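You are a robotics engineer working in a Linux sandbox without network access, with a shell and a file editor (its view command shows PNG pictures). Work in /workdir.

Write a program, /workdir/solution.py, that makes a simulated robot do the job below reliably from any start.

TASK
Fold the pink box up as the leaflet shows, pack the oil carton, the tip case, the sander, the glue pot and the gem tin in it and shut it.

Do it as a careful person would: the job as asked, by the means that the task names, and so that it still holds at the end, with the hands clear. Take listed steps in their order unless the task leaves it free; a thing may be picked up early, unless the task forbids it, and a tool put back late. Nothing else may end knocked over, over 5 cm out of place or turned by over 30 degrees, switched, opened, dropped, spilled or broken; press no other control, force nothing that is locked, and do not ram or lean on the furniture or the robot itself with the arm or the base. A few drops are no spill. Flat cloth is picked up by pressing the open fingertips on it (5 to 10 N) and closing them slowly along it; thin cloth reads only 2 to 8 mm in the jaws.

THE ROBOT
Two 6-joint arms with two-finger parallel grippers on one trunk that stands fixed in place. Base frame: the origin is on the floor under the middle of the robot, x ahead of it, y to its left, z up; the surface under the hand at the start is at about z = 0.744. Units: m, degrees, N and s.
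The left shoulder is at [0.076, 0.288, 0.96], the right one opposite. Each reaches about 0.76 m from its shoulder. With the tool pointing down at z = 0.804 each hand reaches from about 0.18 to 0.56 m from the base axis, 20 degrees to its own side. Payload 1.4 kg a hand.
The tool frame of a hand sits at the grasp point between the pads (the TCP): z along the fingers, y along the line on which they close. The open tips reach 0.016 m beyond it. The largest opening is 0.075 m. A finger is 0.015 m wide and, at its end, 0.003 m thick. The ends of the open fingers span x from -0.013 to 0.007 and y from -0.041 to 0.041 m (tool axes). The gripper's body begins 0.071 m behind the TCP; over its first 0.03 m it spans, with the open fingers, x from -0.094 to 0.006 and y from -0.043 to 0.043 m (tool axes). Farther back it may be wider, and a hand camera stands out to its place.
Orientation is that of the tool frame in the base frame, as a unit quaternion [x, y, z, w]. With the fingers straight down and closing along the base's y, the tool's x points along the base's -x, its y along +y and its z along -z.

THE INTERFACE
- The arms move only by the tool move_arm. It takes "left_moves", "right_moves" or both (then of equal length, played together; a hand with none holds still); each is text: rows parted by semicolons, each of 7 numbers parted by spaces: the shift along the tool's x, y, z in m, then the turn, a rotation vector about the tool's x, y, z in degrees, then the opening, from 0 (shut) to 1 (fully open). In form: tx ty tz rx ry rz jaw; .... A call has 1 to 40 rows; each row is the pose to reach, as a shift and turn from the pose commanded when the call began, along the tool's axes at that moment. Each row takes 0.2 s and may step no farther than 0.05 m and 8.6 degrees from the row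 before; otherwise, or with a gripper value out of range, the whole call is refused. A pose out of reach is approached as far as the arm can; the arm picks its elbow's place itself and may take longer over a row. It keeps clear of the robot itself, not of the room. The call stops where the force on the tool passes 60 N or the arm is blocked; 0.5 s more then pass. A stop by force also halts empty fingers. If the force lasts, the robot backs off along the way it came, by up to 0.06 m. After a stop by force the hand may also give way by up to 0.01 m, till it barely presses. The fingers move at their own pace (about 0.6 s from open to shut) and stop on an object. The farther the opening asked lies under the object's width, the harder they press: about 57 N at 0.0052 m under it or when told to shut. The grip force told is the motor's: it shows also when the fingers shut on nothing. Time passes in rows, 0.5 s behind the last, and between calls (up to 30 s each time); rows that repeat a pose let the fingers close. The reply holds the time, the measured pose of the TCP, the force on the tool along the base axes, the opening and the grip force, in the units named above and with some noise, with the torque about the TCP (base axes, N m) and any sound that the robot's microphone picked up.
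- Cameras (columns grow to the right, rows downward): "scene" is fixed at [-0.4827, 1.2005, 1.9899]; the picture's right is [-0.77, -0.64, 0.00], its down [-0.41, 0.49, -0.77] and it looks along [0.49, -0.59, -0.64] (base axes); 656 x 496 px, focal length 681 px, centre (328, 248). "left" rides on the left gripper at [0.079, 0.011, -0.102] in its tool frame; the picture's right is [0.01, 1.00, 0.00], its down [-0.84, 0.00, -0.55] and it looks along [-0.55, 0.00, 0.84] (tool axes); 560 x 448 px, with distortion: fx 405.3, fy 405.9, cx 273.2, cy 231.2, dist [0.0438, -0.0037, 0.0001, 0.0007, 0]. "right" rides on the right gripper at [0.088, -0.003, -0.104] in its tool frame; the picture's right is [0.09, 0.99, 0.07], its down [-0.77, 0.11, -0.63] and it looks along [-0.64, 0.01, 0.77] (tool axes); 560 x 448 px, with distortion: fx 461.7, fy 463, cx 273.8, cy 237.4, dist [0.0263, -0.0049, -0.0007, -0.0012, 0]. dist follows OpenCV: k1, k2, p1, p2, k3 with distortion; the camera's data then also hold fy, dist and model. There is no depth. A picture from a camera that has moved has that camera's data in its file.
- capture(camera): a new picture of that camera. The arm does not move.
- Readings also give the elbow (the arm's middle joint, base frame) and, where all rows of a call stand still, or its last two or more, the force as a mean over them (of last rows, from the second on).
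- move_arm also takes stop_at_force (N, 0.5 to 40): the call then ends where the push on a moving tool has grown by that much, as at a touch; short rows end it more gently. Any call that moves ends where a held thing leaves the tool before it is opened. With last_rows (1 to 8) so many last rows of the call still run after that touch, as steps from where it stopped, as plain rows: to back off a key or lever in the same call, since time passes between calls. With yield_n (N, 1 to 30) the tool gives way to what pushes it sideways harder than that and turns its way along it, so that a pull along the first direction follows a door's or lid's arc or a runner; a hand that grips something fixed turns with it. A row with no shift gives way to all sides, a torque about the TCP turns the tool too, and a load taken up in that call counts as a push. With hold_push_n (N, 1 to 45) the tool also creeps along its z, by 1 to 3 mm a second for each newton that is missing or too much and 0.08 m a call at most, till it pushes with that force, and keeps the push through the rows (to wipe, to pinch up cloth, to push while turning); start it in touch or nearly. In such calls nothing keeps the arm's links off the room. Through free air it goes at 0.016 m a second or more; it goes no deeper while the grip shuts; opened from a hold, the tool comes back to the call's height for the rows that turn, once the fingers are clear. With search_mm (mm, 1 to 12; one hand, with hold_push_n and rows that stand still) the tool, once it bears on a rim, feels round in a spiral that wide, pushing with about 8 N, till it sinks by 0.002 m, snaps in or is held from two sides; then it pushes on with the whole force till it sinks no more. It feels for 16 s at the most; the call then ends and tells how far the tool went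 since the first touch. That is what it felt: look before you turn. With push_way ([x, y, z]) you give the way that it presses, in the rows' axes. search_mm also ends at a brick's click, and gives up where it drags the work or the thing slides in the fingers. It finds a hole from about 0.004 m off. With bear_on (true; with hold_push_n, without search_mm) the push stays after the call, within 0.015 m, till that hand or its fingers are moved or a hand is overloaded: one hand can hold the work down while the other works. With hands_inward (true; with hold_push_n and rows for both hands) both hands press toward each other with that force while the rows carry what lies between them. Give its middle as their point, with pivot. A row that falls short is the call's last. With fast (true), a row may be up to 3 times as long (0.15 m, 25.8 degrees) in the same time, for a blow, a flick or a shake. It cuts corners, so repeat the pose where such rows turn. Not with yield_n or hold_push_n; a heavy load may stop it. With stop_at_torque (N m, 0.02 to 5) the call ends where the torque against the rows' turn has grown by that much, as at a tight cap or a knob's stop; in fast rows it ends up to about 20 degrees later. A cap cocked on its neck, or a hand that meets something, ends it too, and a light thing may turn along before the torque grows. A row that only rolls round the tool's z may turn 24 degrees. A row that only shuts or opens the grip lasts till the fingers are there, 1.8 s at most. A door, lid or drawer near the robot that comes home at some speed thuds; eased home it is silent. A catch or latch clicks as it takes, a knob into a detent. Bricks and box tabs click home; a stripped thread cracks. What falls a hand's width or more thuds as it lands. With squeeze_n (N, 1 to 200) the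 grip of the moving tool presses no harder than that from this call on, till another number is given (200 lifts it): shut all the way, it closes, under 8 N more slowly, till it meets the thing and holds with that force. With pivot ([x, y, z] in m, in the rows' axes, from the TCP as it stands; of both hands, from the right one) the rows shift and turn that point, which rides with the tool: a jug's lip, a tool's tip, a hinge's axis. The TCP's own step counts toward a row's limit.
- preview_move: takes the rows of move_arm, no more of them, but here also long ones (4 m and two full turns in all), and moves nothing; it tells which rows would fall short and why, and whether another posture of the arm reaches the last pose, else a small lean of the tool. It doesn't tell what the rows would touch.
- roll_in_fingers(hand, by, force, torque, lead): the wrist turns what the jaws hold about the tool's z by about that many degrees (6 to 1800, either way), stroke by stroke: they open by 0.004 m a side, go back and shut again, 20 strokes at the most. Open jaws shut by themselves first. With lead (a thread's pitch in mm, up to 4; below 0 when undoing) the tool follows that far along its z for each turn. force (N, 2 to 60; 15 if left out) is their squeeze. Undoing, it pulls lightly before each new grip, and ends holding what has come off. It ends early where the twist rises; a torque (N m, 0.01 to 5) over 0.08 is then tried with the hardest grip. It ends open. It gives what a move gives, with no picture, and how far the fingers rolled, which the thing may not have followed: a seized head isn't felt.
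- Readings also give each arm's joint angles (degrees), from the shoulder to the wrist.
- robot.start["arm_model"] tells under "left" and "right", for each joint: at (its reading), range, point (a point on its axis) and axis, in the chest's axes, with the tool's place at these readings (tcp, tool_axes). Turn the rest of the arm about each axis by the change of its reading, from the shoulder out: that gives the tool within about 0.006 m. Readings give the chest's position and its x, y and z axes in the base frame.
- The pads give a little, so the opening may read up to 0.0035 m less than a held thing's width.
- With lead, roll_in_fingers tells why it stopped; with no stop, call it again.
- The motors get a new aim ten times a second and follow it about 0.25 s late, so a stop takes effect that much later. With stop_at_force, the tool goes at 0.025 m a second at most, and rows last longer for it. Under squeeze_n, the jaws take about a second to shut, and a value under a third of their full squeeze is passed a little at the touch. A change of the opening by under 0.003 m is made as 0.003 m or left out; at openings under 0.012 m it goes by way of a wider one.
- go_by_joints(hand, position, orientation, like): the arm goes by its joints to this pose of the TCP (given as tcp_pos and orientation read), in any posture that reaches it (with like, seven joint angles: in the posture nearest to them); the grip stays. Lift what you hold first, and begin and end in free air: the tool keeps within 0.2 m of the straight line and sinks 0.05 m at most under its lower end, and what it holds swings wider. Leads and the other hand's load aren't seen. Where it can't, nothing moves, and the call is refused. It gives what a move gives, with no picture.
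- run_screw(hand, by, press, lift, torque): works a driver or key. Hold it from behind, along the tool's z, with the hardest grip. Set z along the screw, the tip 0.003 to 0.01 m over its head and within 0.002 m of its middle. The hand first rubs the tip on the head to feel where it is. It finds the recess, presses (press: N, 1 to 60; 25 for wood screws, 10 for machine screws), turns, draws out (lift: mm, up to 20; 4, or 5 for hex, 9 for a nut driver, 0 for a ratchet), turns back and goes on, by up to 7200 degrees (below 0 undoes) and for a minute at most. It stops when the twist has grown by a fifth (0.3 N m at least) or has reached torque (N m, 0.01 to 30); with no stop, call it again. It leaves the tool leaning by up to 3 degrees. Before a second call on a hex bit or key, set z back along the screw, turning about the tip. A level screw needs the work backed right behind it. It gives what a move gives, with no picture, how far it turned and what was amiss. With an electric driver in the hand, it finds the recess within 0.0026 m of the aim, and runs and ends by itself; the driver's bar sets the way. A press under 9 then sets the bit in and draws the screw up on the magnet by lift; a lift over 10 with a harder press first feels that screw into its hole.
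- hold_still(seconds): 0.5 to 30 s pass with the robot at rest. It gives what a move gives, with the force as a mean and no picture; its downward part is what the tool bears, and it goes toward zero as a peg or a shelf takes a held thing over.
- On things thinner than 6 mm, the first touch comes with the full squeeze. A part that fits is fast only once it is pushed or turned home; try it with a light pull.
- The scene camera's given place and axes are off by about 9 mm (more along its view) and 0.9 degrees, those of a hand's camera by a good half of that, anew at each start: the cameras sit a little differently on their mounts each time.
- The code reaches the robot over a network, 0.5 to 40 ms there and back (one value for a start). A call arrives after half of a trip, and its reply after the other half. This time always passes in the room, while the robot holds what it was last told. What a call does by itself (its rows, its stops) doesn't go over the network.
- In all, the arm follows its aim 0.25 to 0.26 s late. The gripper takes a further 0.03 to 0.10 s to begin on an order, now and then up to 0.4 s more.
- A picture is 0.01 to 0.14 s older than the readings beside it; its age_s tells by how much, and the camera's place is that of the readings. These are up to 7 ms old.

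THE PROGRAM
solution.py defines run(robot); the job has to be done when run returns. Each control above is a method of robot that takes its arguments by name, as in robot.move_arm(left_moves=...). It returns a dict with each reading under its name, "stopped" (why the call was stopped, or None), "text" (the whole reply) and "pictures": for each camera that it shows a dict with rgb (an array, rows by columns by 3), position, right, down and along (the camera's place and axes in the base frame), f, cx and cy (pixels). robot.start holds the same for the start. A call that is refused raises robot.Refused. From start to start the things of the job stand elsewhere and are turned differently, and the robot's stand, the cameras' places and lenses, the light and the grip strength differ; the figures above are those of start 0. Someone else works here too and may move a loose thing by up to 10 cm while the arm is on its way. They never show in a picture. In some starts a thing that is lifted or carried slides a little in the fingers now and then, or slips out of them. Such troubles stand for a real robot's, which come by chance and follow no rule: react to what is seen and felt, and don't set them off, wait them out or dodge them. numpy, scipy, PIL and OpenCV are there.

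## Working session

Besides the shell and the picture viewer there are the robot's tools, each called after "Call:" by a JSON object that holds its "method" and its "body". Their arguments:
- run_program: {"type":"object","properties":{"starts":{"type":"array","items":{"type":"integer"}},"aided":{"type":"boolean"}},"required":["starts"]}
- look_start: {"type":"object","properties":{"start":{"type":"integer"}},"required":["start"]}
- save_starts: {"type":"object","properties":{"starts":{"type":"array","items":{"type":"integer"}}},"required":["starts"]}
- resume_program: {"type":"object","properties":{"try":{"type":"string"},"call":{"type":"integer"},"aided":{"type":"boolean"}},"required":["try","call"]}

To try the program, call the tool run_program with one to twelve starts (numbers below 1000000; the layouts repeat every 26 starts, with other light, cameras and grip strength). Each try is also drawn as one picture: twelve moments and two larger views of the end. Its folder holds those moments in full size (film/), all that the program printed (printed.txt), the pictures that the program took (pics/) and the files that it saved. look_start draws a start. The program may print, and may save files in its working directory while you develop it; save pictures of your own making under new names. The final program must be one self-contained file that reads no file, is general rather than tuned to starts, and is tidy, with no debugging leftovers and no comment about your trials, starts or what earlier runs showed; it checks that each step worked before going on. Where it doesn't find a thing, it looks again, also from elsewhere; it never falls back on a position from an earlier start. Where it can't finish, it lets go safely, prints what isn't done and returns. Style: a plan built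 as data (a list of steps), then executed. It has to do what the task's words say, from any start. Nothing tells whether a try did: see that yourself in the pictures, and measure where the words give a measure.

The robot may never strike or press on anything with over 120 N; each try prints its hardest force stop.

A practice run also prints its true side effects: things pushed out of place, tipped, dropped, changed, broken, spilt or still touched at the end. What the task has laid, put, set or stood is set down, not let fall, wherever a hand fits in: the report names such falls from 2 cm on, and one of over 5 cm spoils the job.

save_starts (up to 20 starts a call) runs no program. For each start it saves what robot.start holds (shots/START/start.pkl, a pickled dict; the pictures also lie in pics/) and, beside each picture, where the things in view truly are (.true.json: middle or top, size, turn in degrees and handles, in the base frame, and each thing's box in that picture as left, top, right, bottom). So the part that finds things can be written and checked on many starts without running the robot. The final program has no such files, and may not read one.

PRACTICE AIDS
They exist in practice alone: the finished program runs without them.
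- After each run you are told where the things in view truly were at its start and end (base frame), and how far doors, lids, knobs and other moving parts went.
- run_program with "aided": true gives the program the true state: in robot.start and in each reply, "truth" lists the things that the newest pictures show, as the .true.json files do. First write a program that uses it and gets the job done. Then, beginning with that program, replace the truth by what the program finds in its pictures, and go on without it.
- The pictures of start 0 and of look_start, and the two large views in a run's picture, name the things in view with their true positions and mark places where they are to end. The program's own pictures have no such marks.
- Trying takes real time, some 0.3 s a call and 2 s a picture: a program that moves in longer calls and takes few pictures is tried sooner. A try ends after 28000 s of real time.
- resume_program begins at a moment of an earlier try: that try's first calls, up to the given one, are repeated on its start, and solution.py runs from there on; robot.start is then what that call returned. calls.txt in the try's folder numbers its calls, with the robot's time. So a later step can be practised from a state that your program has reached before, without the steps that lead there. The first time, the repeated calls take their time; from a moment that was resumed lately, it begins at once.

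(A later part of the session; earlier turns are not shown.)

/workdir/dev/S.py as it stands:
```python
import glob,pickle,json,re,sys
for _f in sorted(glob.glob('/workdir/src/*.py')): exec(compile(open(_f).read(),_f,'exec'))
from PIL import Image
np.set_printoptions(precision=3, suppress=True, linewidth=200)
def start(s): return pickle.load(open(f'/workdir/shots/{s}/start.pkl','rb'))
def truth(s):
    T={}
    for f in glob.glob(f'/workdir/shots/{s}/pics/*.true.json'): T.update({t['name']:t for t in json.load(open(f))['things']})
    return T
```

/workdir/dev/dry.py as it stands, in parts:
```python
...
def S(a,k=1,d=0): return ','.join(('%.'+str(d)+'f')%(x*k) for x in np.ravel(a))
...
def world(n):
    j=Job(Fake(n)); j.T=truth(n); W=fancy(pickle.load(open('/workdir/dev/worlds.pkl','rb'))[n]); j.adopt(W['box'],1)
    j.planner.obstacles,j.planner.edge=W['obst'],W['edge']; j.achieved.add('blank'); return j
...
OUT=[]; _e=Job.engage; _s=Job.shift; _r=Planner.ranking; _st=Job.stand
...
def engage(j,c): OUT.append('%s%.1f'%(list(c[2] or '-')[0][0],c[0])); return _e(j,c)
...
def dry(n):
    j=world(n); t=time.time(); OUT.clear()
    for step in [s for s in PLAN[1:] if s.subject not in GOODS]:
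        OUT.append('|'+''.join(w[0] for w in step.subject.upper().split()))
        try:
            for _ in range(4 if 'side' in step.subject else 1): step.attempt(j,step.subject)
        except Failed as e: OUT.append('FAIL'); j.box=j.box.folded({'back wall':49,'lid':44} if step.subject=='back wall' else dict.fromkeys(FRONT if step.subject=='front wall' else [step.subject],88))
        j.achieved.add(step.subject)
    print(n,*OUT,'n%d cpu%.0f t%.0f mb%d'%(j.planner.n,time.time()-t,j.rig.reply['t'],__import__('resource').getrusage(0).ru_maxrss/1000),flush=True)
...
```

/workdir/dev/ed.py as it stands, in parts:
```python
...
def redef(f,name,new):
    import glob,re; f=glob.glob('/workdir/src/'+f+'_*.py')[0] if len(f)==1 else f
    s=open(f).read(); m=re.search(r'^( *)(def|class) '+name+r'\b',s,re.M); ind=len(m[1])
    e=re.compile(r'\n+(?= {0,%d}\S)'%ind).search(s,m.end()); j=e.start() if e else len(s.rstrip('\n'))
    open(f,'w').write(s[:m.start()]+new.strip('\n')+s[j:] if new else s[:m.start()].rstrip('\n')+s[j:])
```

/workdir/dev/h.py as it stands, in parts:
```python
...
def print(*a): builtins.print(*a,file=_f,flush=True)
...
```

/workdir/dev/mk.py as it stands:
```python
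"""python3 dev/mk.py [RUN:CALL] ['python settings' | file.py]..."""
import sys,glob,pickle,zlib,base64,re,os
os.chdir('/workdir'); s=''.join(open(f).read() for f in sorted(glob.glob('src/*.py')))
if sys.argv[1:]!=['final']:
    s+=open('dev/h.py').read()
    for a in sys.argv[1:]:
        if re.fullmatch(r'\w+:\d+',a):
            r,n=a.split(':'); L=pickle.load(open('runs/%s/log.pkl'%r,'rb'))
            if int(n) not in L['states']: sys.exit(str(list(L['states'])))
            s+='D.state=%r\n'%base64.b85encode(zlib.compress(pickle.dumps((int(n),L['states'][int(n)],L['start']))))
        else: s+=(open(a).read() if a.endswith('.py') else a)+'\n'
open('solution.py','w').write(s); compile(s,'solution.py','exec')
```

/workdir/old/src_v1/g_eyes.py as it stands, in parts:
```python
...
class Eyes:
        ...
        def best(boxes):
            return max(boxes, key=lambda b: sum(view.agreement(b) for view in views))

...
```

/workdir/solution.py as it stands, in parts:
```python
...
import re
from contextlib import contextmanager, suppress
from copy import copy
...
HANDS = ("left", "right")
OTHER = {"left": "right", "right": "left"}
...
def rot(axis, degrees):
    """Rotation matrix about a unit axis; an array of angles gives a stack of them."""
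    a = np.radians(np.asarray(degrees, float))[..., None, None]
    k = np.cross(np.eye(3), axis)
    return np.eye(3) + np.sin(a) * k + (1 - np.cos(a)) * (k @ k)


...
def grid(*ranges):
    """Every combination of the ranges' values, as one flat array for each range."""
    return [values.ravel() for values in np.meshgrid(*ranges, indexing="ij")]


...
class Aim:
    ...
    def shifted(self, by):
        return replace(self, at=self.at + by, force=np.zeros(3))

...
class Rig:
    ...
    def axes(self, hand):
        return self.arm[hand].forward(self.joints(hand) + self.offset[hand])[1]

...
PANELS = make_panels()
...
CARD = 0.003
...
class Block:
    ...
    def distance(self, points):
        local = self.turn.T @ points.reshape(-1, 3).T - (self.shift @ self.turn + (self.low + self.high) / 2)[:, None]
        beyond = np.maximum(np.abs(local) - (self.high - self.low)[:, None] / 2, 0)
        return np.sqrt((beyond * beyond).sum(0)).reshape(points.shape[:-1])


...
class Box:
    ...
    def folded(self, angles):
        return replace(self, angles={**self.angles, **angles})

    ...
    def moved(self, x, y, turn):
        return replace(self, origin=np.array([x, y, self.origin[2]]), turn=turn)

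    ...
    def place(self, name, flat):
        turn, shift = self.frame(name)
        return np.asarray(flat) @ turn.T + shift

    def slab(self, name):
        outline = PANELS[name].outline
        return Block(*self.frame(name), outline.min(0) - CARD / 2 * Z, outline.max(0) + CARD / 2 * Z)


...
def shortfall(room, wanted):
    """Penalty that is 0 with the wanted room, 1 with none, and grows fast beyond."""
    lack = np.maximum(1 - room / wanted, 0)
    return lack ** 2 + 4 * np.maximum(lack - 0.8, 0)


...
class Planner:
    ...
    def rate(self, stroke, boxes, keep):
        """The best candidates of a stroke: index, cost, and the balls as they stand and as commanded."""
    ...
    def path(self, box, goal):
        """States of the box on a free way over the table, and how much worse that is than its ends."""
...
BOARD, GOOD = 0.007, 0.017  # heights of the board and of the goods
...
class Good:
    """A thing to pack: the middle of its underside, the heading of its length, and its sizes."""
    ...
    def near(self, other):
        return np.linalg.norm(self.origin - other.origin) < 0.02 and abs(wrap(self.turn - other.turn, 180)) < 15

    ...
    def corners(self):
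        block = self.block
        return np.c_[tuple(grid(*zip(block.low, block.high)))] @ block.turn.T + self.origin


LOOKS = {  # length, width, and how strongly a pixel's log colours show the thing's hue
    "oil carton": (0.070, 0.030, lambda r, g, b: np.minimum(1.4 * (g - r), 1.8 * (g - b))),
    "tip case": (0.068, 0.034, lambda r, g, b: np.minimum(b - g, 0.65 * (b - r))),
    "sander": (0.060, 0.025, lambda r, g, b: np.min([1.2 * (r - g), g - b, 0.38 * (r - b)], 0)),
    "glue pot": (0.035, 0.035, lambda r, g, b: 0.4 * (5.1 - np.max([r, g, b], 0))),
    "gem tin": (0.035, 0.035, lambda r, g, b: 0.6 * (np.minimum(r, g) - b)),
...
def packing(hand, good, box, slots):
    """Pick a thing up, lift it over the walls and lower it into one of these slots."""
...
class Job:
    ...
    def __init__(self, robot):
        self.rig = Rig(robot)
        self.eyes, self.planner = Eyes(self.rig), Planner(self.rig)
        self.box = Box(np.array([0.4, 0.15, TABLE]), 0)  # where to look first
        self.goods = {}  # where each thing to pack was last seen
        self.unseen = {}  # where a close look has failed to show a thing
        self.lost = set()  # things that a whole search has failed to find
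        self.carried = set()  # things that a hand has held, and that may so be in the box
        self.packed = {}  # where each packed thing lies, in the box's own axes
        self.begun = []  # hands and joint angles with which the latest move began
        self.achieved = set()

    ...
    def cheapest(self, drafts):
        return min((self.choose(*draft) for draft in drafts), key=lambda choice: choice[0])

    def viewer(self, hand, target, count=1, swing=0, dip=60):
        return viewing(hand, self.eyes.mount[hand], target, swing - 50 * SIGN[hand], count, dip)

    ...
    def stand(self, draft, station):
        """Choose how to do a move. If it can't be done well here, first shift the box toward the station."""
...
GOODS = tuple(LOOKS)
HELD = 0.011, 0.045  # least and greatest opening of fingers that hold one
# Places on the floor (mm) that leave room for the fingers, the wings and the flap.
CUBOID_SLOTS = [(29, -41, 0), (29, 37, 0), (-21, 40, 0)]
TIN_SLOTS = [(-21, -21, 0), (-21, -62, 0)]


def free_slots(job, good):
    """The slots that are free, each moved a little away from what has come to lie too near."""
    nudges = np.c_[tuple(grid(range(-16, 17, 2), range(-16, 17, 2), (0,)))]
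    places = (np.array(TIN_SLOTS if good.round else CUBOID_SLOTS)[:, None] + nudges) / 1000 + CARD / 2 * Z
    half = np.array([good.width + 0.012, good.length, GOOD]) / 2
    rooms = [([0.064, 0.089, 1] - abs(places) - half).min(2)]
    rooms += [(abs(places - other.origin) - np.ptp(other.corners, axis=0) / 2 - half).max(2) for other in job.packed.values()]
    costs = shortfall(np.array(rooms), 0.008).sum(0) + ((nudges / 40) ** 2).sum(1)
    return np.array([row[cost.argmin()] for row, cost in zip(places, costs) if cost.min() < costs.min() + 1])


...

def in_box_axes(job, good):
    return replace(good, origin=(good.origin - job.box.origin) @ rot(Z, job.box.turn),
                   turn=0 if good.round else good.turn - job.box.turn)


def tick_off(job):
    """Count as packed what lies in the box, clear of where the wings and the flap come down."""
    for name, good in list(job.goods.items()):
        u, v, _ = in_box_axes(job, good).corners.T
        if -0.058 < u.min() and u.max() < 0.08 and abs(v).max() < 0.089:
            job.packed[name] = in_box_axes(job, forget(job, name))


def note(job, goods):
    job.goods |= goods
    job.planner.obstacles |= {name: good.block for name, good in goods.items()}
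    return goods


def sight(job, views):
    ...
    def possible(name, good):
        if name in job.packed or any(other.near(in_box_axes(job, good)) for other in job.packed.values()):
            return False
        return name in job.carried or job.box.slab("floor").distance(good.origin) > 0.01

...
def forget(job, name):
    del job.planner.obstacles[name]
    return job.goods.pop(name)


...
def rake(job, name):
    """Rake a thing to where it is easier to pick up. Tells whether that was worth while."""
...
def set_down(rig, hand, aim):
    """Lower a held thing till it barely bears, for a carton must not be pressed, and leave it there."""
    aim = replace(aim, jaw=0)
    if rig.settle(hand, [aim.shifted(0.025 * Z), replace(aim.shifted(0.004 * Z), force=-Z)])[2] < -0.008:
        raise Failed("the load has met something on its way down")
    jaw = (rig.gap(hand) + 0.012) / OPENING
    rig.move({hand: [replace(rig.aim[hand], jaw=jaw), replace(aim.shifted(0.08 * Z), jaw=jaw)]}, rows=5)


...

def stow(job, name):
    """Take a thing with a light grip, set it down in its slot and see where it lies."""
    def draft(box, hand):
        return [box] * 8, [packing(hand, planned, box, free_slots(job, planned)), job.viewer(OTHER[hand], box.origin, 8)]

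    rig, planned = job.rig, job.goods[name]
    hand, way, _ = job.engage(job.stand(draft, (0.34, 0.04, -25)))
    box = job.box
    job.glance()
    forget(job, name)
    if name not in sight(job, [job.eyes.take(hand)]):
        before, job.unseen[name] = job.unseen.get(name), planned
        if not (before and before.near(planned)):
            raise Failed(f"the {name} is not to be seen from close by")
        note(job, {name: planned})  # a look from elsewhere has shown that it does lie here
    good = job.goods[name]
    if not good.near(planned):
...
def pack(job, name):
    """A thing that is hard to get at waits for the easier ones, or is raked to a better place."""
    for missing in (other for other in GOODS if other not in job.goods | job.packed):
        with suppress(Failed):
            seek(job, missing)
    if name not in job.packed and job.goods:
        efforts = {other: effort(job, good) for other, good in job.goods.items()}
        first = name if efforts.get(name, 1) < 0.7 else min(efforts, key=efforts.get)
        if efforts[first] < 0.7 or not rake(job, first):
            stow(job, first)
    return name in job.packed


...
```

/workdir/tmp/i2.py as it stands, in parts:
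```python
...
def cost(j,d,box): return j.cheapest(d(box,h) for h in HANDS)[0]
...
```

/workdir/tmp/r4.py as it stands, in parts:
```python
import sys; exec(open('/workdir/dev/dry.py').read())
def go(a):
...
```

View /workdir/tmp/a.png

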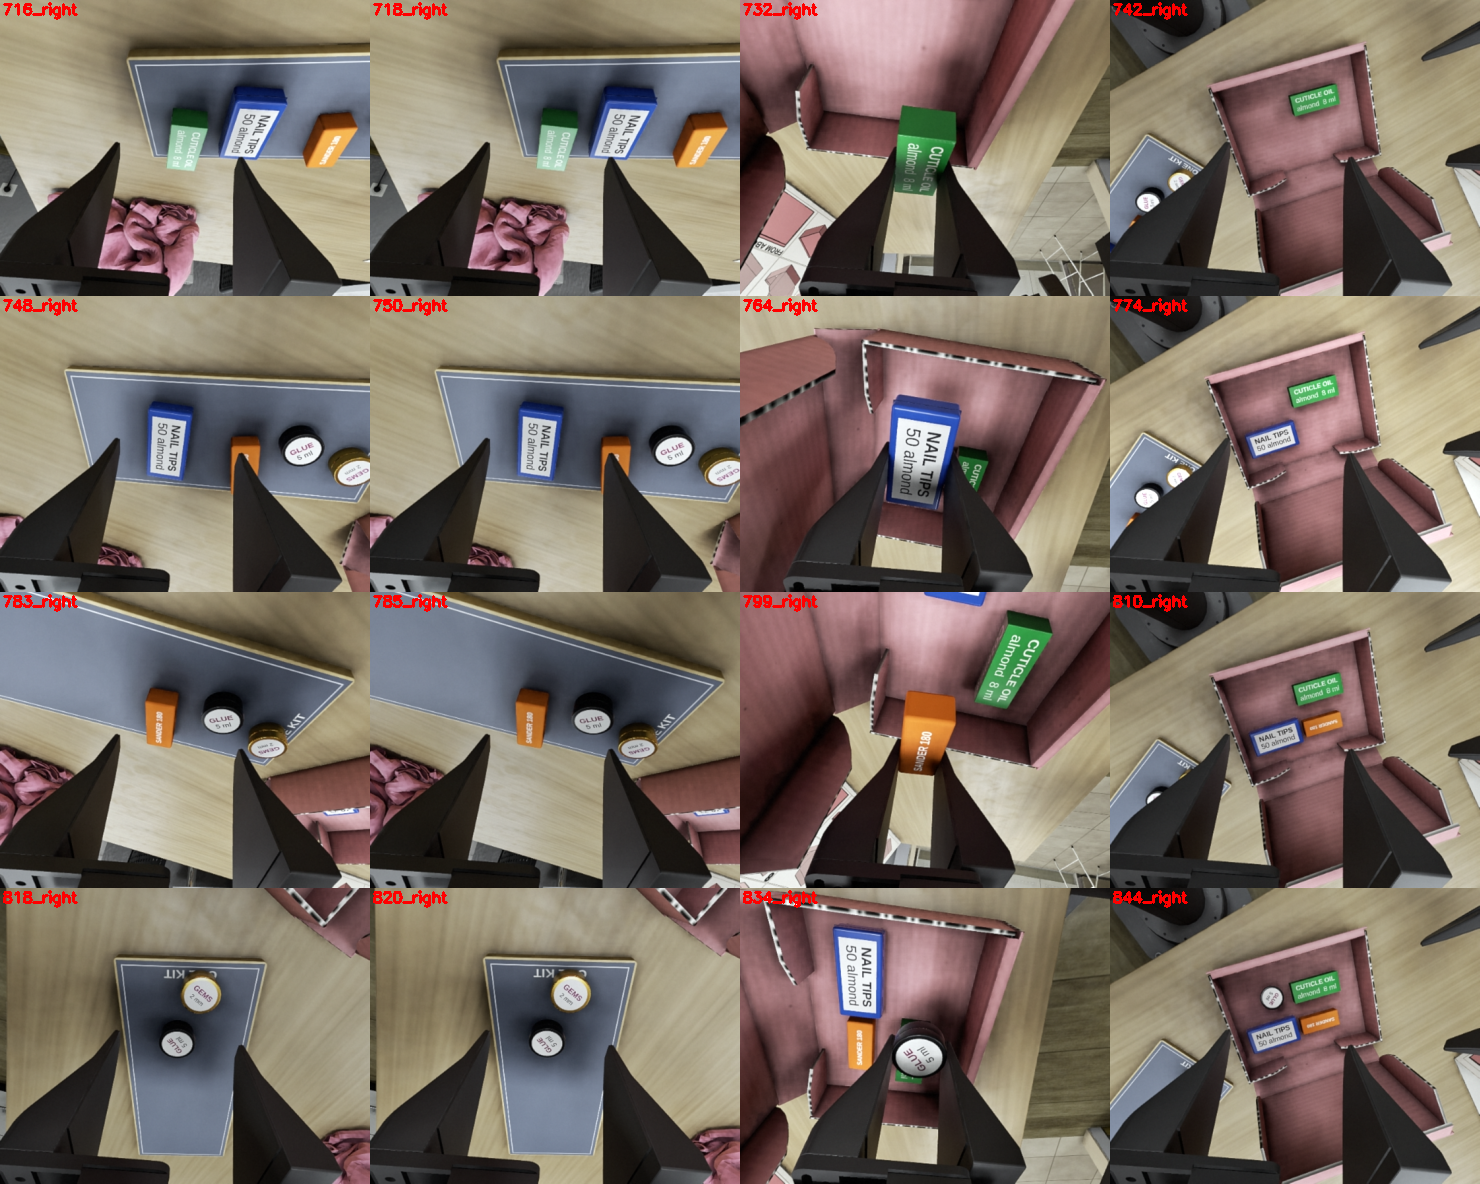

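```bash
cd /workdir && for s in 221 222 223 224 225 226 227 228 229 233 246; do echo -n "$s: "; grep -B1 "sight.* IN " runs/172_start$s/log.txt | grep settle | awk '{printf "%s  ",$4}'; echo; done
python3 - <<'E'
import sys; sys.path.insert(0,'dev'); from ed import *
sub('l','''# Places on the floor (mm) that leave room for the fingers, the wings and the flap.
CUBOID_SLOTS = [(29, -41, 0), (29, 37, 0), (-21, 40, 0)]
TIN_SLOTS = [(-21, -21, 0), (-21, -62, 0)]
''','''# Places on the floor (mm) that leave room for the fingers, the wings and the flap, and the things that they suit best.
CUBOID_SLOTS = {(29, -42, 0): GOODS[:2], (29, 42, 0): GOODS[:2], (-21, 46, 0): GOODS[2:3]}
TIN_SLOTS = {(-21, -13, 0): GOODS[3:], (-21, -57, 0): GOODS[3:]}
''')
redef('l','free_slots','''
def free_slots(job, name):
    """The slots that are free for a thing, each moved a little away from what has come to lie too near."""
    good = job.goods[name]
    slots = TIN_SLOTS if good.round else CUBOID_SLOTS
    nudges = np.c_[tuple(grid(range(-16, 17, 2), range(-16, 17, 2), (0,)))]
    places = (np.array(list(slots))[:, None] + nudges) / 1000 + CARD / 2 * Z
    half = np.array([good.width + 0.012, good.length, GOOD]) / 2
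    rooms = [([0.064, 0.089, 1] - abs(places) - half).min(2)]
    rooms += [(abs(places - other.origin) - np.ptp(other.corners, axis=0) / 2 - half).max(2) for other in job.packed.values()]
    costs = shortfall(np.array(rooms), 0.008).sum(0) + ((nudges / 40) ** 2).sum(1)
    costs += [[1.5 * (name not in suited)] for suited in slots.values()]
    return np.array([row[cost.argmin()] for row, cost in zip(places, costs) if cost.min() < costs.min() + 1])
''')
sub('l','free_slots(job, planned)','free_slots(job, name)')
redef('l','tick_off','''
def tick_off(job):
    """Count as packed what lies in the box, clear of the wings and the flap. What can't be got at is allowed nearer."""
    for name, good in list(job.goods.items()):
        (u, v, _), leeway = in_box_axes(job, good).corners.T, 0.002 * min(job.tidied[name], 5)
        if -0.058 - leeway < u.min() and u.max() < 0.08 + leeway and abs(v).max() < 0.091 + leeway:
            job.packed[name] = in_box_axes(job, forget(job, name))
''')
sub('l','''    rig, planned = job.rig, job.goods[name]
''','''    rig, planned = job.rig, job.goods[name]
    job.tidied[name] += job.box.slab("floor").distance(planned.origin) < 0.01
''')
sub('l','''    for missing in (other''','''    tick_off(job)
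    for missing in (other''')
sub('l','replace(aim.shifted(0.004 * Z), force=-Z)])[2] < -0.008','replace(aim.shifted(0.007 * Z), force=-Z)])[2] < -0.006')
sub('j','''        self.packed = {}''','''        self.tidied = Counter()  # how often a hand has gone for a thing that lay in the box, but too near a wall
        self.packed = {}''')
sub('a','from contextlib','from collections import Counter\nfrom contextlib')
E
python3 dev/mk.py ''; grep -n "def shortfall" -A4 src/*.py | cut -c1-160
cat > tmp/r5.py <<'E'
import sys; exec(open('/workdir/dev/dry.py').read())
def go(a):
    n,pose=a
    j=world(n%26); T=truth(n%26)
    j.box=j.box.folded({**dict.fromkeys(PANELS,90),'floor':0,'back wall':47,'lid':43,'flap':65}); j.achieved.add('front wall')
    j.planner.obstacles['board'].high[2]=BOARD
    G={k:Good(np.r_[T[k]['centre'][:2],j.planner.table+BOARD],T[k]['yaw'] if k in GOODS[:3] else 0,*LOOKS[k][:2]) for k in GOODS if k in T}
    j.box=j.box.moved(*pose); out=[]
    for k in ('tip case','sander','glue pot'):
        if k not in G: continue
        out.append(k[:3])
        for s in ([(-21,-21,0),(-21,-62,0),(-21,-13,0),(-21,-57,0)] if G[k].round else [(29,-42,0),(29,37,0),(29,42,0),(-21,40,0)] if k!='sander' else [(-21,40,0),(-21,46,0)]):
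            out.append('%.2f'%j.planner.rate(packing('right',G[k],j.box,np.array([s])/1000+CARD/2*Z),repeat(j.box),1)[1][0])
    print(n,pose,*out,flush=True)
import multiprocessing as mp; mp.Pool(2).map(go,[(0,(.375,.11,-19)),(1,(.39,.14,-20)),(2,(.375,.14,-19)),(4,(.4,.15,-12)),(7,(.36,.11,-20)),(8,(.385,.21,-11)),(9,(.365,.11,-21)),(13,(.41,.145,-18)),(14,(.36,.1,-20)),(23,(.32,.163,-30))],1)
E
time timeout 200 python3 tmp/r5.py; cp tmp/final_175.py solution.py
```

```text
221: -2,-2,-3  -2,-2,-3  -2,-3,-3  1,-1,-1  
222: -2,-2,-4  -2,-2,-4  -1,-1,-4  0,1,0  
223: -2,-1,-3  -3,-3,-2  -4,-2,-1  -1,1,-5  
224: -3,-3,-3  -2,-2,-0  -3,-6,-1  -3,-4,-2  -2,-2,-3  
225: -4,-1,3  -1,-0,-5  -3,-2,-3  -1,-1,-3  -1,-1,-3  
226: -4,-5,-5  -1,-3,-4  -2,-3,-3  -3,-4,-4  -1,-2,-3  
227: 1,-1,-2  -5,-3,-2  -4,3,-5  -4,-3,-5  -4,2,-4  
228: -1,-2,1  -0,0,-2  -3,-5,-2  -0,0,-4  -1,-2,-4  
229: -2,-3,-4  -2,-3,-6  -4,-3,-3  -4,-4,-5  -1,-2,-4  
233: -2,-2,0  -2,-2,-4  -3,-3,-3  -0,-1,-3  -3,-2,-4  
246: -4,-2,-4  -3,-3,-5  -4,-3,-5  -2,-2,-4  -2,-1,-3  
src/e_plan.py:15:def shortfall(room, wanted):
src/e_plan.py-16-    """Penalty that is 0 with the wanted room, 1 with none, and grows fast beyond."""
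src/e_plan.py-17-    lack = np.maximum(1 - room / wanted, 0)
src/e_plan.py-18-    return lack ** 2 + 4 * np.maximum(lack - 0.8, 0)
src/e_plan.py-19-
1 (0.39, 0.14, -20) tip 0.51 1.12 1.13 0.94 san 1.02 0.94 glu 0.07 0.02 0.07 0.02
0 (0.375, 0.11, -19) tip 0.51 0.58 0.58 0.06 san 0.07 0.14 glu 0.02 0.01 0.02 0.01
2 (0.375, 0.14, -19) tip 0.45 0.94 1.06 0.93 san 0.88 0.85 glu 0.06 0.03 0.06 0.03
4 (0.4, 0.15, -12) tip 0.76 2.39 2.48 1.15 san 1.01 1.11 glu 0.06 0.03 0.06 0.03
8 (0.385, 0.21, -11) tip 0.84 28.88 33.35 19.48 san 17.70 22.26 glu 0.37 0.06 0.37 0.06
7 (0.36, 0.11, -20) tip 0.45 0.63 0.71 0.12 san 0.07 0.07 glu 0.03 0.01 0.03 0.01
9 (0.365, 0.11, -21) tip 0.46 0.59 0.59 0.07 san 0.07 0.07 glu 0.03 0.02 0.03 0.02
13 (0.41, 0.145, -18) tip 0.50 0.98 1.56 0.93 san 0.93 1.10 glu 0.06 0.03 0.06 0.04
23 (0.32, 0.163, -30) tip 0.48 0.96 1.08 0.96 san 0.96 0.87 glu 0.12 0.09 0.10 0.07
14 (0.36, 0.1, -20) tip 0.47 0.60 0.60 0.08 san 0.09 0.09 glu 0.04 0.01 0.04 0.01
real	0m3.548s
user	0m5.964s
sys	0m0.236s
```

```bash
cd /workdir && python3 - <<'E'
import sys; sys.path.insert(0,'dev'); from ed import *
sub('l','{(29, -42, 0): GOODS[:2], (29, 42, 0): GOODS[:2], (-21, 46, 0): GOODS[2:3]}','{(29, -43, 0): GOODS[:2], (29, 40, 0): GOODS[:2], (-21, 45, 0): GOODS[2:3]}')
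sub('l','''def in_box_axes(job, good):''','''def inside(job, good):
    return job.box.slab("floor").distance(good.origin) < 0.01


def in_box_axes(job, good):''')
sub('l','return name in job.carried or job.box.slab("floor").distance(good.origin) > 0.01','return name in job.carried or not inside(job, good)')
sub('l','''def stow(job, name):
    """Take a thing with a light grip, set it down in its slot and see where it lies."""
    def draft(box, hand):
        return [box] * 8, [packing(hand, planned, box, free_slots(job, name)), job.viewer(OTHER[hand], box.origin, 8)]

    rig, planned = job.rig, job.goods[name]
    job.tidied[name] += job.box.slab("floor").distance(planned.origin) < 0.01
    hand, way, _ = job.engage(job.stand(draft, (0.34, 0.04, -25)))
''','''def choose_packing(job, name):
    """How to pack a thing. One that lies in the box already is taken from among the others, and the box stays put."""
    def draft(box, hand):
        return [box] * 8, [packing(hand, job.goods[name], box, free_slots(job, name)), job.viewer(OTHER[hand], box.origin, 8)]

    if not inside(job, job.goods[name]):
        return job.stand(draft, (0.34, 0.04, -25))
    job.tidied[name] += 1
    usual = job.planner.obstacles
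    job.planner.obstacles = usual | {
        other: replace(good, origin=job.box.place("floor", good.origin), turn=job.box.turn + good.turn).block
        for other, good in job.packed.items()}
    choice = job.cheapest(draft(job.box, h) for h in HANDS)
    job.planner.obstacles = usual
    return choice


def stow(job, name):
    """Take a thing with a light grip, set it down in its slot and see where it lies."""
    rig, planned = job.rig, job.goods[name]
    hand, way, _ = job.engage(choose_packing(job, name))
''')
sub('l','if efforts[first] < 0.7 or not rake(job, first):','if efforts[first] < 0.7 or inside(job, job.goods[first]) or not rake(job, first):')
E
python3 dev/mk.py ''; sed -n '/def ranking/,/^$/p' src/e_plan.py; cat > tmp/r6.py <<'E'
import sys; exec(open('/workdir/dev/dry.py').read())
def go(a):
    n,pose,k,at,turn=a
    j=world(n%26); OUT.clear()
    j.box=j.box.folded({**dict.fromkeys(PANELS,90),'floor':0,'back wall':47,'lid':43,'flap':65}); j.achieved.add('front wall')
    j.planner.obstacles['board'].high[2]=BOARD
    j.box=j.box.moved(*pose); t=time.time()
    G={k:Good(j.box.place('floor',np.r_[at,1]/1000),turn and turn+j.box.turn,*LOOKS[k][:2])}; note(j,G)
    j.packed={o:Good(np.array(s)/1000,90*(o in GOODS[:3]),*LOOKS[o][:2]) for o,s in zip(GOODS,[*CUBOID_SLOTS,*TIN_SLOTS]) if o!=k}
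    class E:
        mount=j.eyes.mount
        def take(s,c): return c
    j.eyes=E(); globals()['sight']=lambda job,views: note(job,G)
    c=choose_packing(j,k); j.tidied.clear()
    if c[2]: h=next(iter(c[2])); OUT.append('y'+S(c[2][h][3].axes[:,1]@rot(Z,j.box.turn),1,1)+' slot '+S(free_slots(j,k)[:,:2],1000))
    for _ in range(8):
        try:
            if pack(j,k): OUT.append('done'); break
        except Failed as e: OUT.append('<%s>'%str(e)[4:18])
    print(n,k,at,*OUT,'%.0fs'%(time.time()-t),flush=True)
import multiprocessing as mp; mp.Pool(2).map(go,[(7,(.36,.11,-20),'gem tin',(-24,-77),0),(7,(.36,.11,-20),'gem tin',(-50,-60),0),(7,(.36,.11,-20),'sander',(-21,64),90),(7,(.36,.11,-20),'oil carton',(29,-59),90),(7,(.36,.11,-20),'sander',(-38,50),20),(7,(.36,.11,-20),'gem tin',(-24,-73),0)],1)
E
timeout 200 python3 tmp/r6.py 2>&1 | tail; python3 dev/mk.py final; python3 -m pyflakes solution.py 2>&1 | head -5; awk 'length>131' solution.py | wc -l
```

```text
    def ranking(self, boxes, strokes):
        """Costs and ways of the usable pairs of two strokes' candidates, the best first."""
        index, cost, balls = self.rate(strokes[0], boxes, 12)
        if cost[0] > self.USABLE:
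            return
        others, extra, beside = self.rate(strokes[1], boxes, 500)
        total, checked = cost[:, None] + extra + 0.15, set()
        while total.min() < self.USABLE:
            i, k = np.unravel_index(total.argmin(), total.shape)
            if i in checked:
                yield total[i, k], {s.hand: [aim.pick(n) for aim in s.aims] for s, n in zip(strokes, (index[i], others[k]))}
                total[:, k] = np.inf
                total[i] += np.inf if len(index) > 1 else 0
            else:
                gaps = np.array([self.gap(balls[i], other).min(0) for other in beside]) - [0, 0.012]
                total[i] += shortfall(gaps, np.array([0.035, 0.018])).max(-1) - 0.15
                checked.add(i)

7 gem tin (-24, -77) y-1.0,0.2,0.0 slot -21,-57 r0.6 <fingers missed> l0.0 done 4s
7 gem tin (-50, -60) y-1.0,-0.2,0.0 slot -21,-57 r4.3 <fingers missed> l0.0 r4.3 <fingers missed> l0.0 r4.3 <fingers missed> l0.0 r4.3 <fingers missed> l0.0 done 9s
7 sander (-21, 64) y-1.0,0.0,0.0 slot -21,45 r0.4 <fingers missed> l0.1 r0.4 <fingers missed> l0.1 done 6s
7 oil carton (29, -59) y-1.0,0.0,-0.1 slot 29,-43 r1.1 <fingers missed> l0.0 r1.1 <fingers missed> l0.0 done 5s
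7 gem tin (-24, -73) y-1.0,0.2,0.0 slot -21,-57 done 1s
7 sander (-38, 50) y-0.3,0.9,0.0 slot -21,45 l2.4 <fingers missed> l0.1 l2.4 <fingers missed> l0.1 l2.4 <fingers missed> l0.1 l2.4 <fingers missed> l0.1 l2.4 <fingers missed> l0.1 l2.4 <fingers missed> l0.1 l2.4 <fingers missed> l0.1 l2.4 <fingers missed> 17s
python3.13: No module named pyflakes
2
```

```bash
cd /workdir && cp solution.py tmp/final_176.py; rm -rf tmp/src_176; cp -r src tmp/src_176; tail -3 solution.py
```

```text
            print("Not done:", "; ".join(f"{step.title} {step.subject}" for step in PLAN[number:]))
            return
    print("The box is folded, packed and shut.")
```

Call:
{"method": "run_program", "body": {"starts": [247,248,249,250,251,252,253,254,255,256,257,258]}}

```text
start 247: the program ran to its end; ended at 1407 s after 945 calls; force stops 0; side effects: none; picture: runs/176_start247/film.png
truly, at the start (base frame, m): pink box middle [0.435, 0.23, 0.75], turned -12.0 degrees; oil carton middle [0.592, -0.161, 0.766], turned 64.0 degrees; pink box inside top [0.435, 0.232, 0.751], turned -12.0 degrees; tip case middle [0.533, -0.151, 0.765], turned 48.0 degrees; sander middle [0.501, -0.097, 0.766], turned 57.0 degrees; glue pot middle [0.429, -0.122, 0.766], turned -1.0 degrees; gem tin middle [0.426, -0.069, 0.766], turned 41.0 degrees; pink box left front ear middle [0.296, 0.154, 0.75], turned to -0.0 degrees (shut 90.0, open 0.0); pink box left side middle [0.317, 0.255, 0.75], turned to -0.0 degrees (shut 90.0, open 0.0); pink box front wall middle [0.415, 0.132, 0.75], turned to -0.0 degrees (shut 90.0, open 0.0); pink box wall top middle [0.409, 0.105, 0.75], turned to -0.0 degrees (shut 90.0, open 0.0); pink box inner wall middle [0.404,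 0.079, 0.75], turned to -0.0 degrees (shut 90.0, open 0.0); pink box left back ear middle [0.337, 0.353, 0.75], turned to 0.0 degrees (shut 90.0, open 0.0); pink box back wall middle [0.455, 0.329, 0.75], turned to -0.0 degrees (shut 90.0, open 0.0); pink box right front ear middle [0.533, 0.106, 0.75], turned to -0.0 degrees (shut 90.0, open 0.0); pink box right side middle [0.553, 0.206, 0.75], turned to 0.0 degrees (shut 90.0, open 0.0)
truly, at the end (base frame, m): pink box middle [0.357, 0.143, 0.75], turned -18.0 degrees; pink box wall top middle [0.334, 0.073, 0.799], turned to 80.3 degrees (shut 90.0, open 0.0); pink box lid middle [0.359, 0.15, 0.799], turned to 91.7 degrees (shut 90.0, open 0.0); pink box lid flap middle [0.336, 0.081, 0.781], turned to 87.8 degrees (shut 90.0, open 0.0); pink box inner wall middle [0.335, 0.076, 0.775], turned to 98.8 degrees (shut 90.0, open 0.0); pink box left back ear middle [0.313, 0.234, 0.774], turned to 89.4 degrees (shut 90.0, open 0.0); pink box front wall middle [0.333, 0.07, 0.774], turned to 89.5 degrees (shut 90.0, open 0.0); pink box left lid wing middle [0.271, 0.175, 0.781], turned to 92.6 degrees (shut 90.0, open 0.0); pink box left side middle [0.265, 0.173, 0.774], turned to 90.0 degrees (shut 90.0, open 0.0); pink box back wall middle [0.381, 0.217, 0.774], turned to 87.3 degrees (shut 90.0, open 0.0); pink box right lid wing middle [0.444, 0.118, 0.781], turned to 92.4 degrees (shut 90.0, open 0.0); pink box right side middle [0.448, 0.113, 0.774], turned to 90.0 degrees (shut 90.0, open 0.0); kit goods board middle [0.499, -0.116, 0.753], turned -122.0 degrees
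truly, parts that move: pink box left front ear turns from 90 (shut) to 0 (open) degrees: -0 at the start, -27 to 172 on the way, 89.6 at the end; pink box left side turns from 90 (shut) to 0 (open) degrees: -0 at the start, -0 to 145.8 on the way, 90 at the end; pink box front wall turns from 90 (shut) to 0 (open) degrees: -0 at the start, -1.2 to 91.2 on the way, 89.5 at the end; pink box wall top turns from 90 (shut) to 0 (open) degrees: -0 at the start, -0 to 98.9 on the way, 80.3 at the end; pink box inner wall turns from 90 (shut) to 0 (open) degrees: -0 at the start, -0 to 120.7 on the way, 98.8 at the end; pink box left back ear turns from 90 (shut) to 0 (open) degrees: 0 at the start, -27 to 172 on the way, 89.4 at the end; pink box back wall turns from 90 (shut) to 0 (open) degrees: -0 at the start, -1.1 to 90.7 on the way, 87.3 at the end; pink box right front ear turns from 90 (shut) to 0 (open) degrees: -0 at the start, -23 to 172 on the way, 89.6 at the end
right back ear: the right back ear has escaped the pinch
sander: the sander is not where it was
The box is folded, packed and shut.

start 248: the program ran to its end; ended at 1618 s after 1184 calls; force stops 0; side effects: none; picture: runs/176_start248/film.png
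truly, at the start (base frame, m): pink box middle [0.344, 0.039, 0.741], turned -70.0 degrees; oil carton middle [0.525, -0.221, 0.758], turned 98.0 degrees; pink box inside top [0.346, 0.039, 0.742], turned -70.0 degrees; tip case middle [0.445, -0.227, 0.756], turned 77.0 degrees; sander middle [0.388, -0.248, 0.757], turned 76.0 degrees; glue pot middle [0.331, -0.256, 0.756], turned 170.0 degrees; gem tin middle [0.293, -0.224, 0.757], turned -115.0 degrees; pink box front wall middle [0.249, 0.004, 0.741], turned to -0.0 degrees (shut 90.0, open 0.0); pink box wall top middle [0.224, -0.005, 0.741], turned to -0.0 degrees (shut 90.0, open 0.0); pink box inner wall middle [0.199, -0.015, 0.741], turned to -0.0 degrees (shut 90.0, open 0.0); pink box right front ear middle [0.29, -0.11, 0.741], turned to -0.0 degrees (shut 90.0, open 0.0); pink box right side middle [0.386, -0.074, 0.741], turned to 0.0 degrees (shut 90.0, open 0.0); pink box left front ear middle [0.206, 0.116, 0.741], turned to -0.0 degrees (shut 90.0, open 0.0); pink box left side middle [0.302, 0.152, 0.741], turned to 0.0 degrees (shut 90.0, open 0.0); pink box back wall middle [0.439, 0.074, 0.741], turned to -0.0 degrees (shut 90.0, open 0.0); pink box right back ear middle [0.48, -0.04, 0.741], turned to 0.0 degrees (shut 90.0, open 0.0)
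truly, at the end (base frame, m): pink box middle [0.367, 0.1, 0.741], turned -20.0 degrees; pink box wall top middle [0.342, 0.031, 0.789], turned to 85.9 degrees (shut 90.0, open 0.0); pink box lid middle [0.369, 0.106, 0.789], turned to 92.5 degrees (shut 90.0, open 0.0); pink box left back ear middle [0.326, 0.193, 0.765], turned to 89.4 degrees (shut 90.0, open 0.0); pink box lid flap middle [0.345, 0.038, 0.77], turned to 87.1 degrees (shut 90.0, open 0.0); pink box inner wall middle [0.343, 0.034, 0.766], turned to 93.3 degrees (shut 90.0, open 0.0); pink box front wall middle [0.341, 0.028, 0.765], turned to 89.4 degrees (shut 90.0, open 0.0); pink box left front ear middle [0.278, 0.054, 0.765], turned to 89.6 degrees (shut 90.0, open 0.0); pink box left lid wing middle [0.283, 0.134, 0.771], turned to 94.0 degrees (shut 90.0, open 0.0); pink box back wall middle [0.393, 0.173, 0.765], turned to 87.4 degrees (shut 90.0, open 0.0); pink box left side middle [0.276, 0.133, 0.765], turned to 89.2 degrees (shut 90.0, open 0.0); pink box right lid wing middle [0.454, 0.073, 0.771], turned to 93.2 degrees (shut 90.0, open 0.0); pink box right side middle [0.458, 0.067, 0.765], turned to 89.9 degrees (shut 90.0, open 0.0); kit goods board middle [0.399, -0.236, 0.744], turned -93.0 degrees; leaflet middle [0.654, 0.466, 0.872], turned -96.0 degrees
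truly, parts that move: pink box front wall turns from 90 (shut) to 0 (open) degrees: -0 at the start, -1.4 to 90.7 on the way, 89.4 at the end; pink box wall top turns from 90 (shut) to 0 (open) degrees: -0 at the start, -0 to 98.2 on the way, 85.9 at the end; pink box inner wall turns from 90 (shut) to 0 (open) degrees: -0 at the start, -0 to 118.6 on the way, 93.3 at the end; pink box right front ear turns from 90 (shut) to 0 (open) degrees: -0 at the start, -25.7 to 172 on the way, 89.6 at the end; pink box right side turns from 90 (shut) to 0 (open) degrees: 0 at the start, 0 to 145.4 on the way, 89.9 at the end; pink box left front ear turns from 90 (shut) to 0 (open) degrees: -0 at the start, -21.7 to 172 on the way, 89.6 at the end; pink box left side turns from 90 (shut) to 0 (open) degrees: 0 at the start, 0 to 143.9 on the way, 89.2 at the end; pink box back wall turns from 90 (shut) to 0 (open) degrees: -0 at the start, -0.6 to 90.6 on the way, 87.4 at the end
oil carton: the box is not where it was
oil carton: a pose was out of reach
tip case: the hands find no room
tip case: the hands find no room
sander: the fingers missed the sander
The box is folded, packed and shut.

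start 249: the program ran to its end; ended at 1260 s after 894 calls; force stops 0; side effects: none; picture: runs/176_start249/film.png
truly, at the start (base frame, m): pink box middle [0.407, 0.054, 0.741], turned -92.0 degrees; oil carton middle [0.534, -0.373, 0.757], turned 80.0 degrees; pink box inside top [0.409, 0.054, 0.742], turned -92.0 degrees; tip case middle [0.472, -0.321, 0.756], turned 96.0 degrees; sander middle [0.426, -0.288, 0.757], turned 80.0 degrees; glue pot middle [0.368, -0.253, 0.757], turned 171.0 degrees; gem tin middle [0.367, -0.18, 0.758], turned -13.0 degrees; pink box wall top middle [0.279, 0.059, 0.741], turned to -0.0 degrees (shut 90.0, open 0.0); pink box inner wall middle [0.252, 0.06, 0.741], turned to 0.0 degrees (shut 90.0, open 0.0); pink box front wall middle [0.307, 0.058, 0.741], turned to -0.0 degrees (shut 90.0, open 0.0); pink box right front ear middle [0.301, -0.063, 0.741], turned to -0.0 degrees (shut 90.0, open 0.0); pink box right side middle [0.403, -0.066, 0.741], turned to 0.0 degrees (shut 90.0, open 0.0); pink box left front ear middle [0.309, 0.178, 0.741], turned to -0.0 degrees (shut 90.0, open 0.0); kit goods board middle [0.444, -0.285, 0.744], turned -131.0 degrees; pink box left side middle [0.412, 0.175, 0.741], turned to 0.0 degrees (shut 90.0, open 0.0); pink box back wall middle [0.508, 0.051, 0.741], turned to -0.0 degrees (shut 90.0, open 0.0)
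truly, at the end (base frame, m): pink box middle [0.362, 0.095, 0.741], turned -19.0 degrees; pink box wall top middle [0.338, 0.025, 0.789], turned to 86.8 degrees (shut 90.0, open 0.0); pink box lid middle [0.365, 0.101, 0.789], turned to 92.5 degrees (shut 90.0, open 0.0); pink box lid flap middle [0.341, 0.033, 0.769], turned to 87.1 degrees (shut 90.0, open 0.0); pink box inner wall middle [0.339, 0.029, 0.765], turned to 92.3 degrees (shut 90.0, open 0.0); pink box front wall middle [0.337, 0.022, 0.765], turned to 89.4 degrees (shut 90.0, open 0.0); pink box left back ear middle [0.321, 0.187, 0.765], turned to 89.4 degrees (shut 90.0, open 0.0); pink box left front ear middle [0.275, 0.048, 0.765], turned to 89.6 degrees (shut 90.0, open 0.0); pink box back wall middle [0.388, 0.168, 0.765], turned to 87.4 degrees (shut 90.0, open 0.0); pink box left lid wing middle [0.278, 0.128, 0.771], turned to 93.8 degrees (shut 90.0, open 0.0); pink box left side middle [0.271, 0.127, 0.765], turned to 89.6 degrees (shut 90.0, open 0.0); pink box right lid wing middle [0.449, 0.069, 0.771], turned to 96.8 degrees (shut 90.0, open 0.0); pink box right side middle [0.453, 0.063, 0.765], turned to 90.2 degrees (shut 90.0, open 0.0); leaflet middle [0.646, 0.432, 0.872], turned -87.0 degrees; kit goods board middle [0.444, -0.286, 0.744], turned -131.0 degrees
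truly, parts that move: pink box wall top turns from 90 (shut) to 0 (open) degrees: -0 at the start, -0 to 98.7 on the way, 86.8 at the end; pink box inner wall turns from 90 (shut) to 0 (open) degrees: 0 at the start, 0 to 119.6 on the way, 92.3 at the end; pink box front wall turns from 90 (shut) to 0 (open) degrees: -0 at the start, -1.3 to 91 on the way, 89.4 at the end; pink box right front ear turns from 90 (shut) to 0 (open) degrees: -0 at the start, -22.4 to 172 on the way, 89.6 at the end; pink box right side turns from 90 (shut) to 0 (open) degrees: 0 at the start, 0 to 144.2 on the way, 90.2 at the end; pink box left front ear turns from 90 (shut) to 0 (open) degrees: -0 at the start, -19.1 to 172 on the way, 89.6 at the end; pink box left side turns from 90 (shut) to 0 (open) degrees: 0 at the start, 0 to 143 on the way, 89.6 at the end; pink box back wall turns from 90 (shut) to 0 (open) degrees: -0 at the start, -0.9 to 90.6 on the way, 87.4 at the end
The box is folded, packed and shut.

start 250: the program ran to its end; ended at 1689 s after 1320 calls; force stops 0; side effects: none; picture: runs/176_start250/film.png
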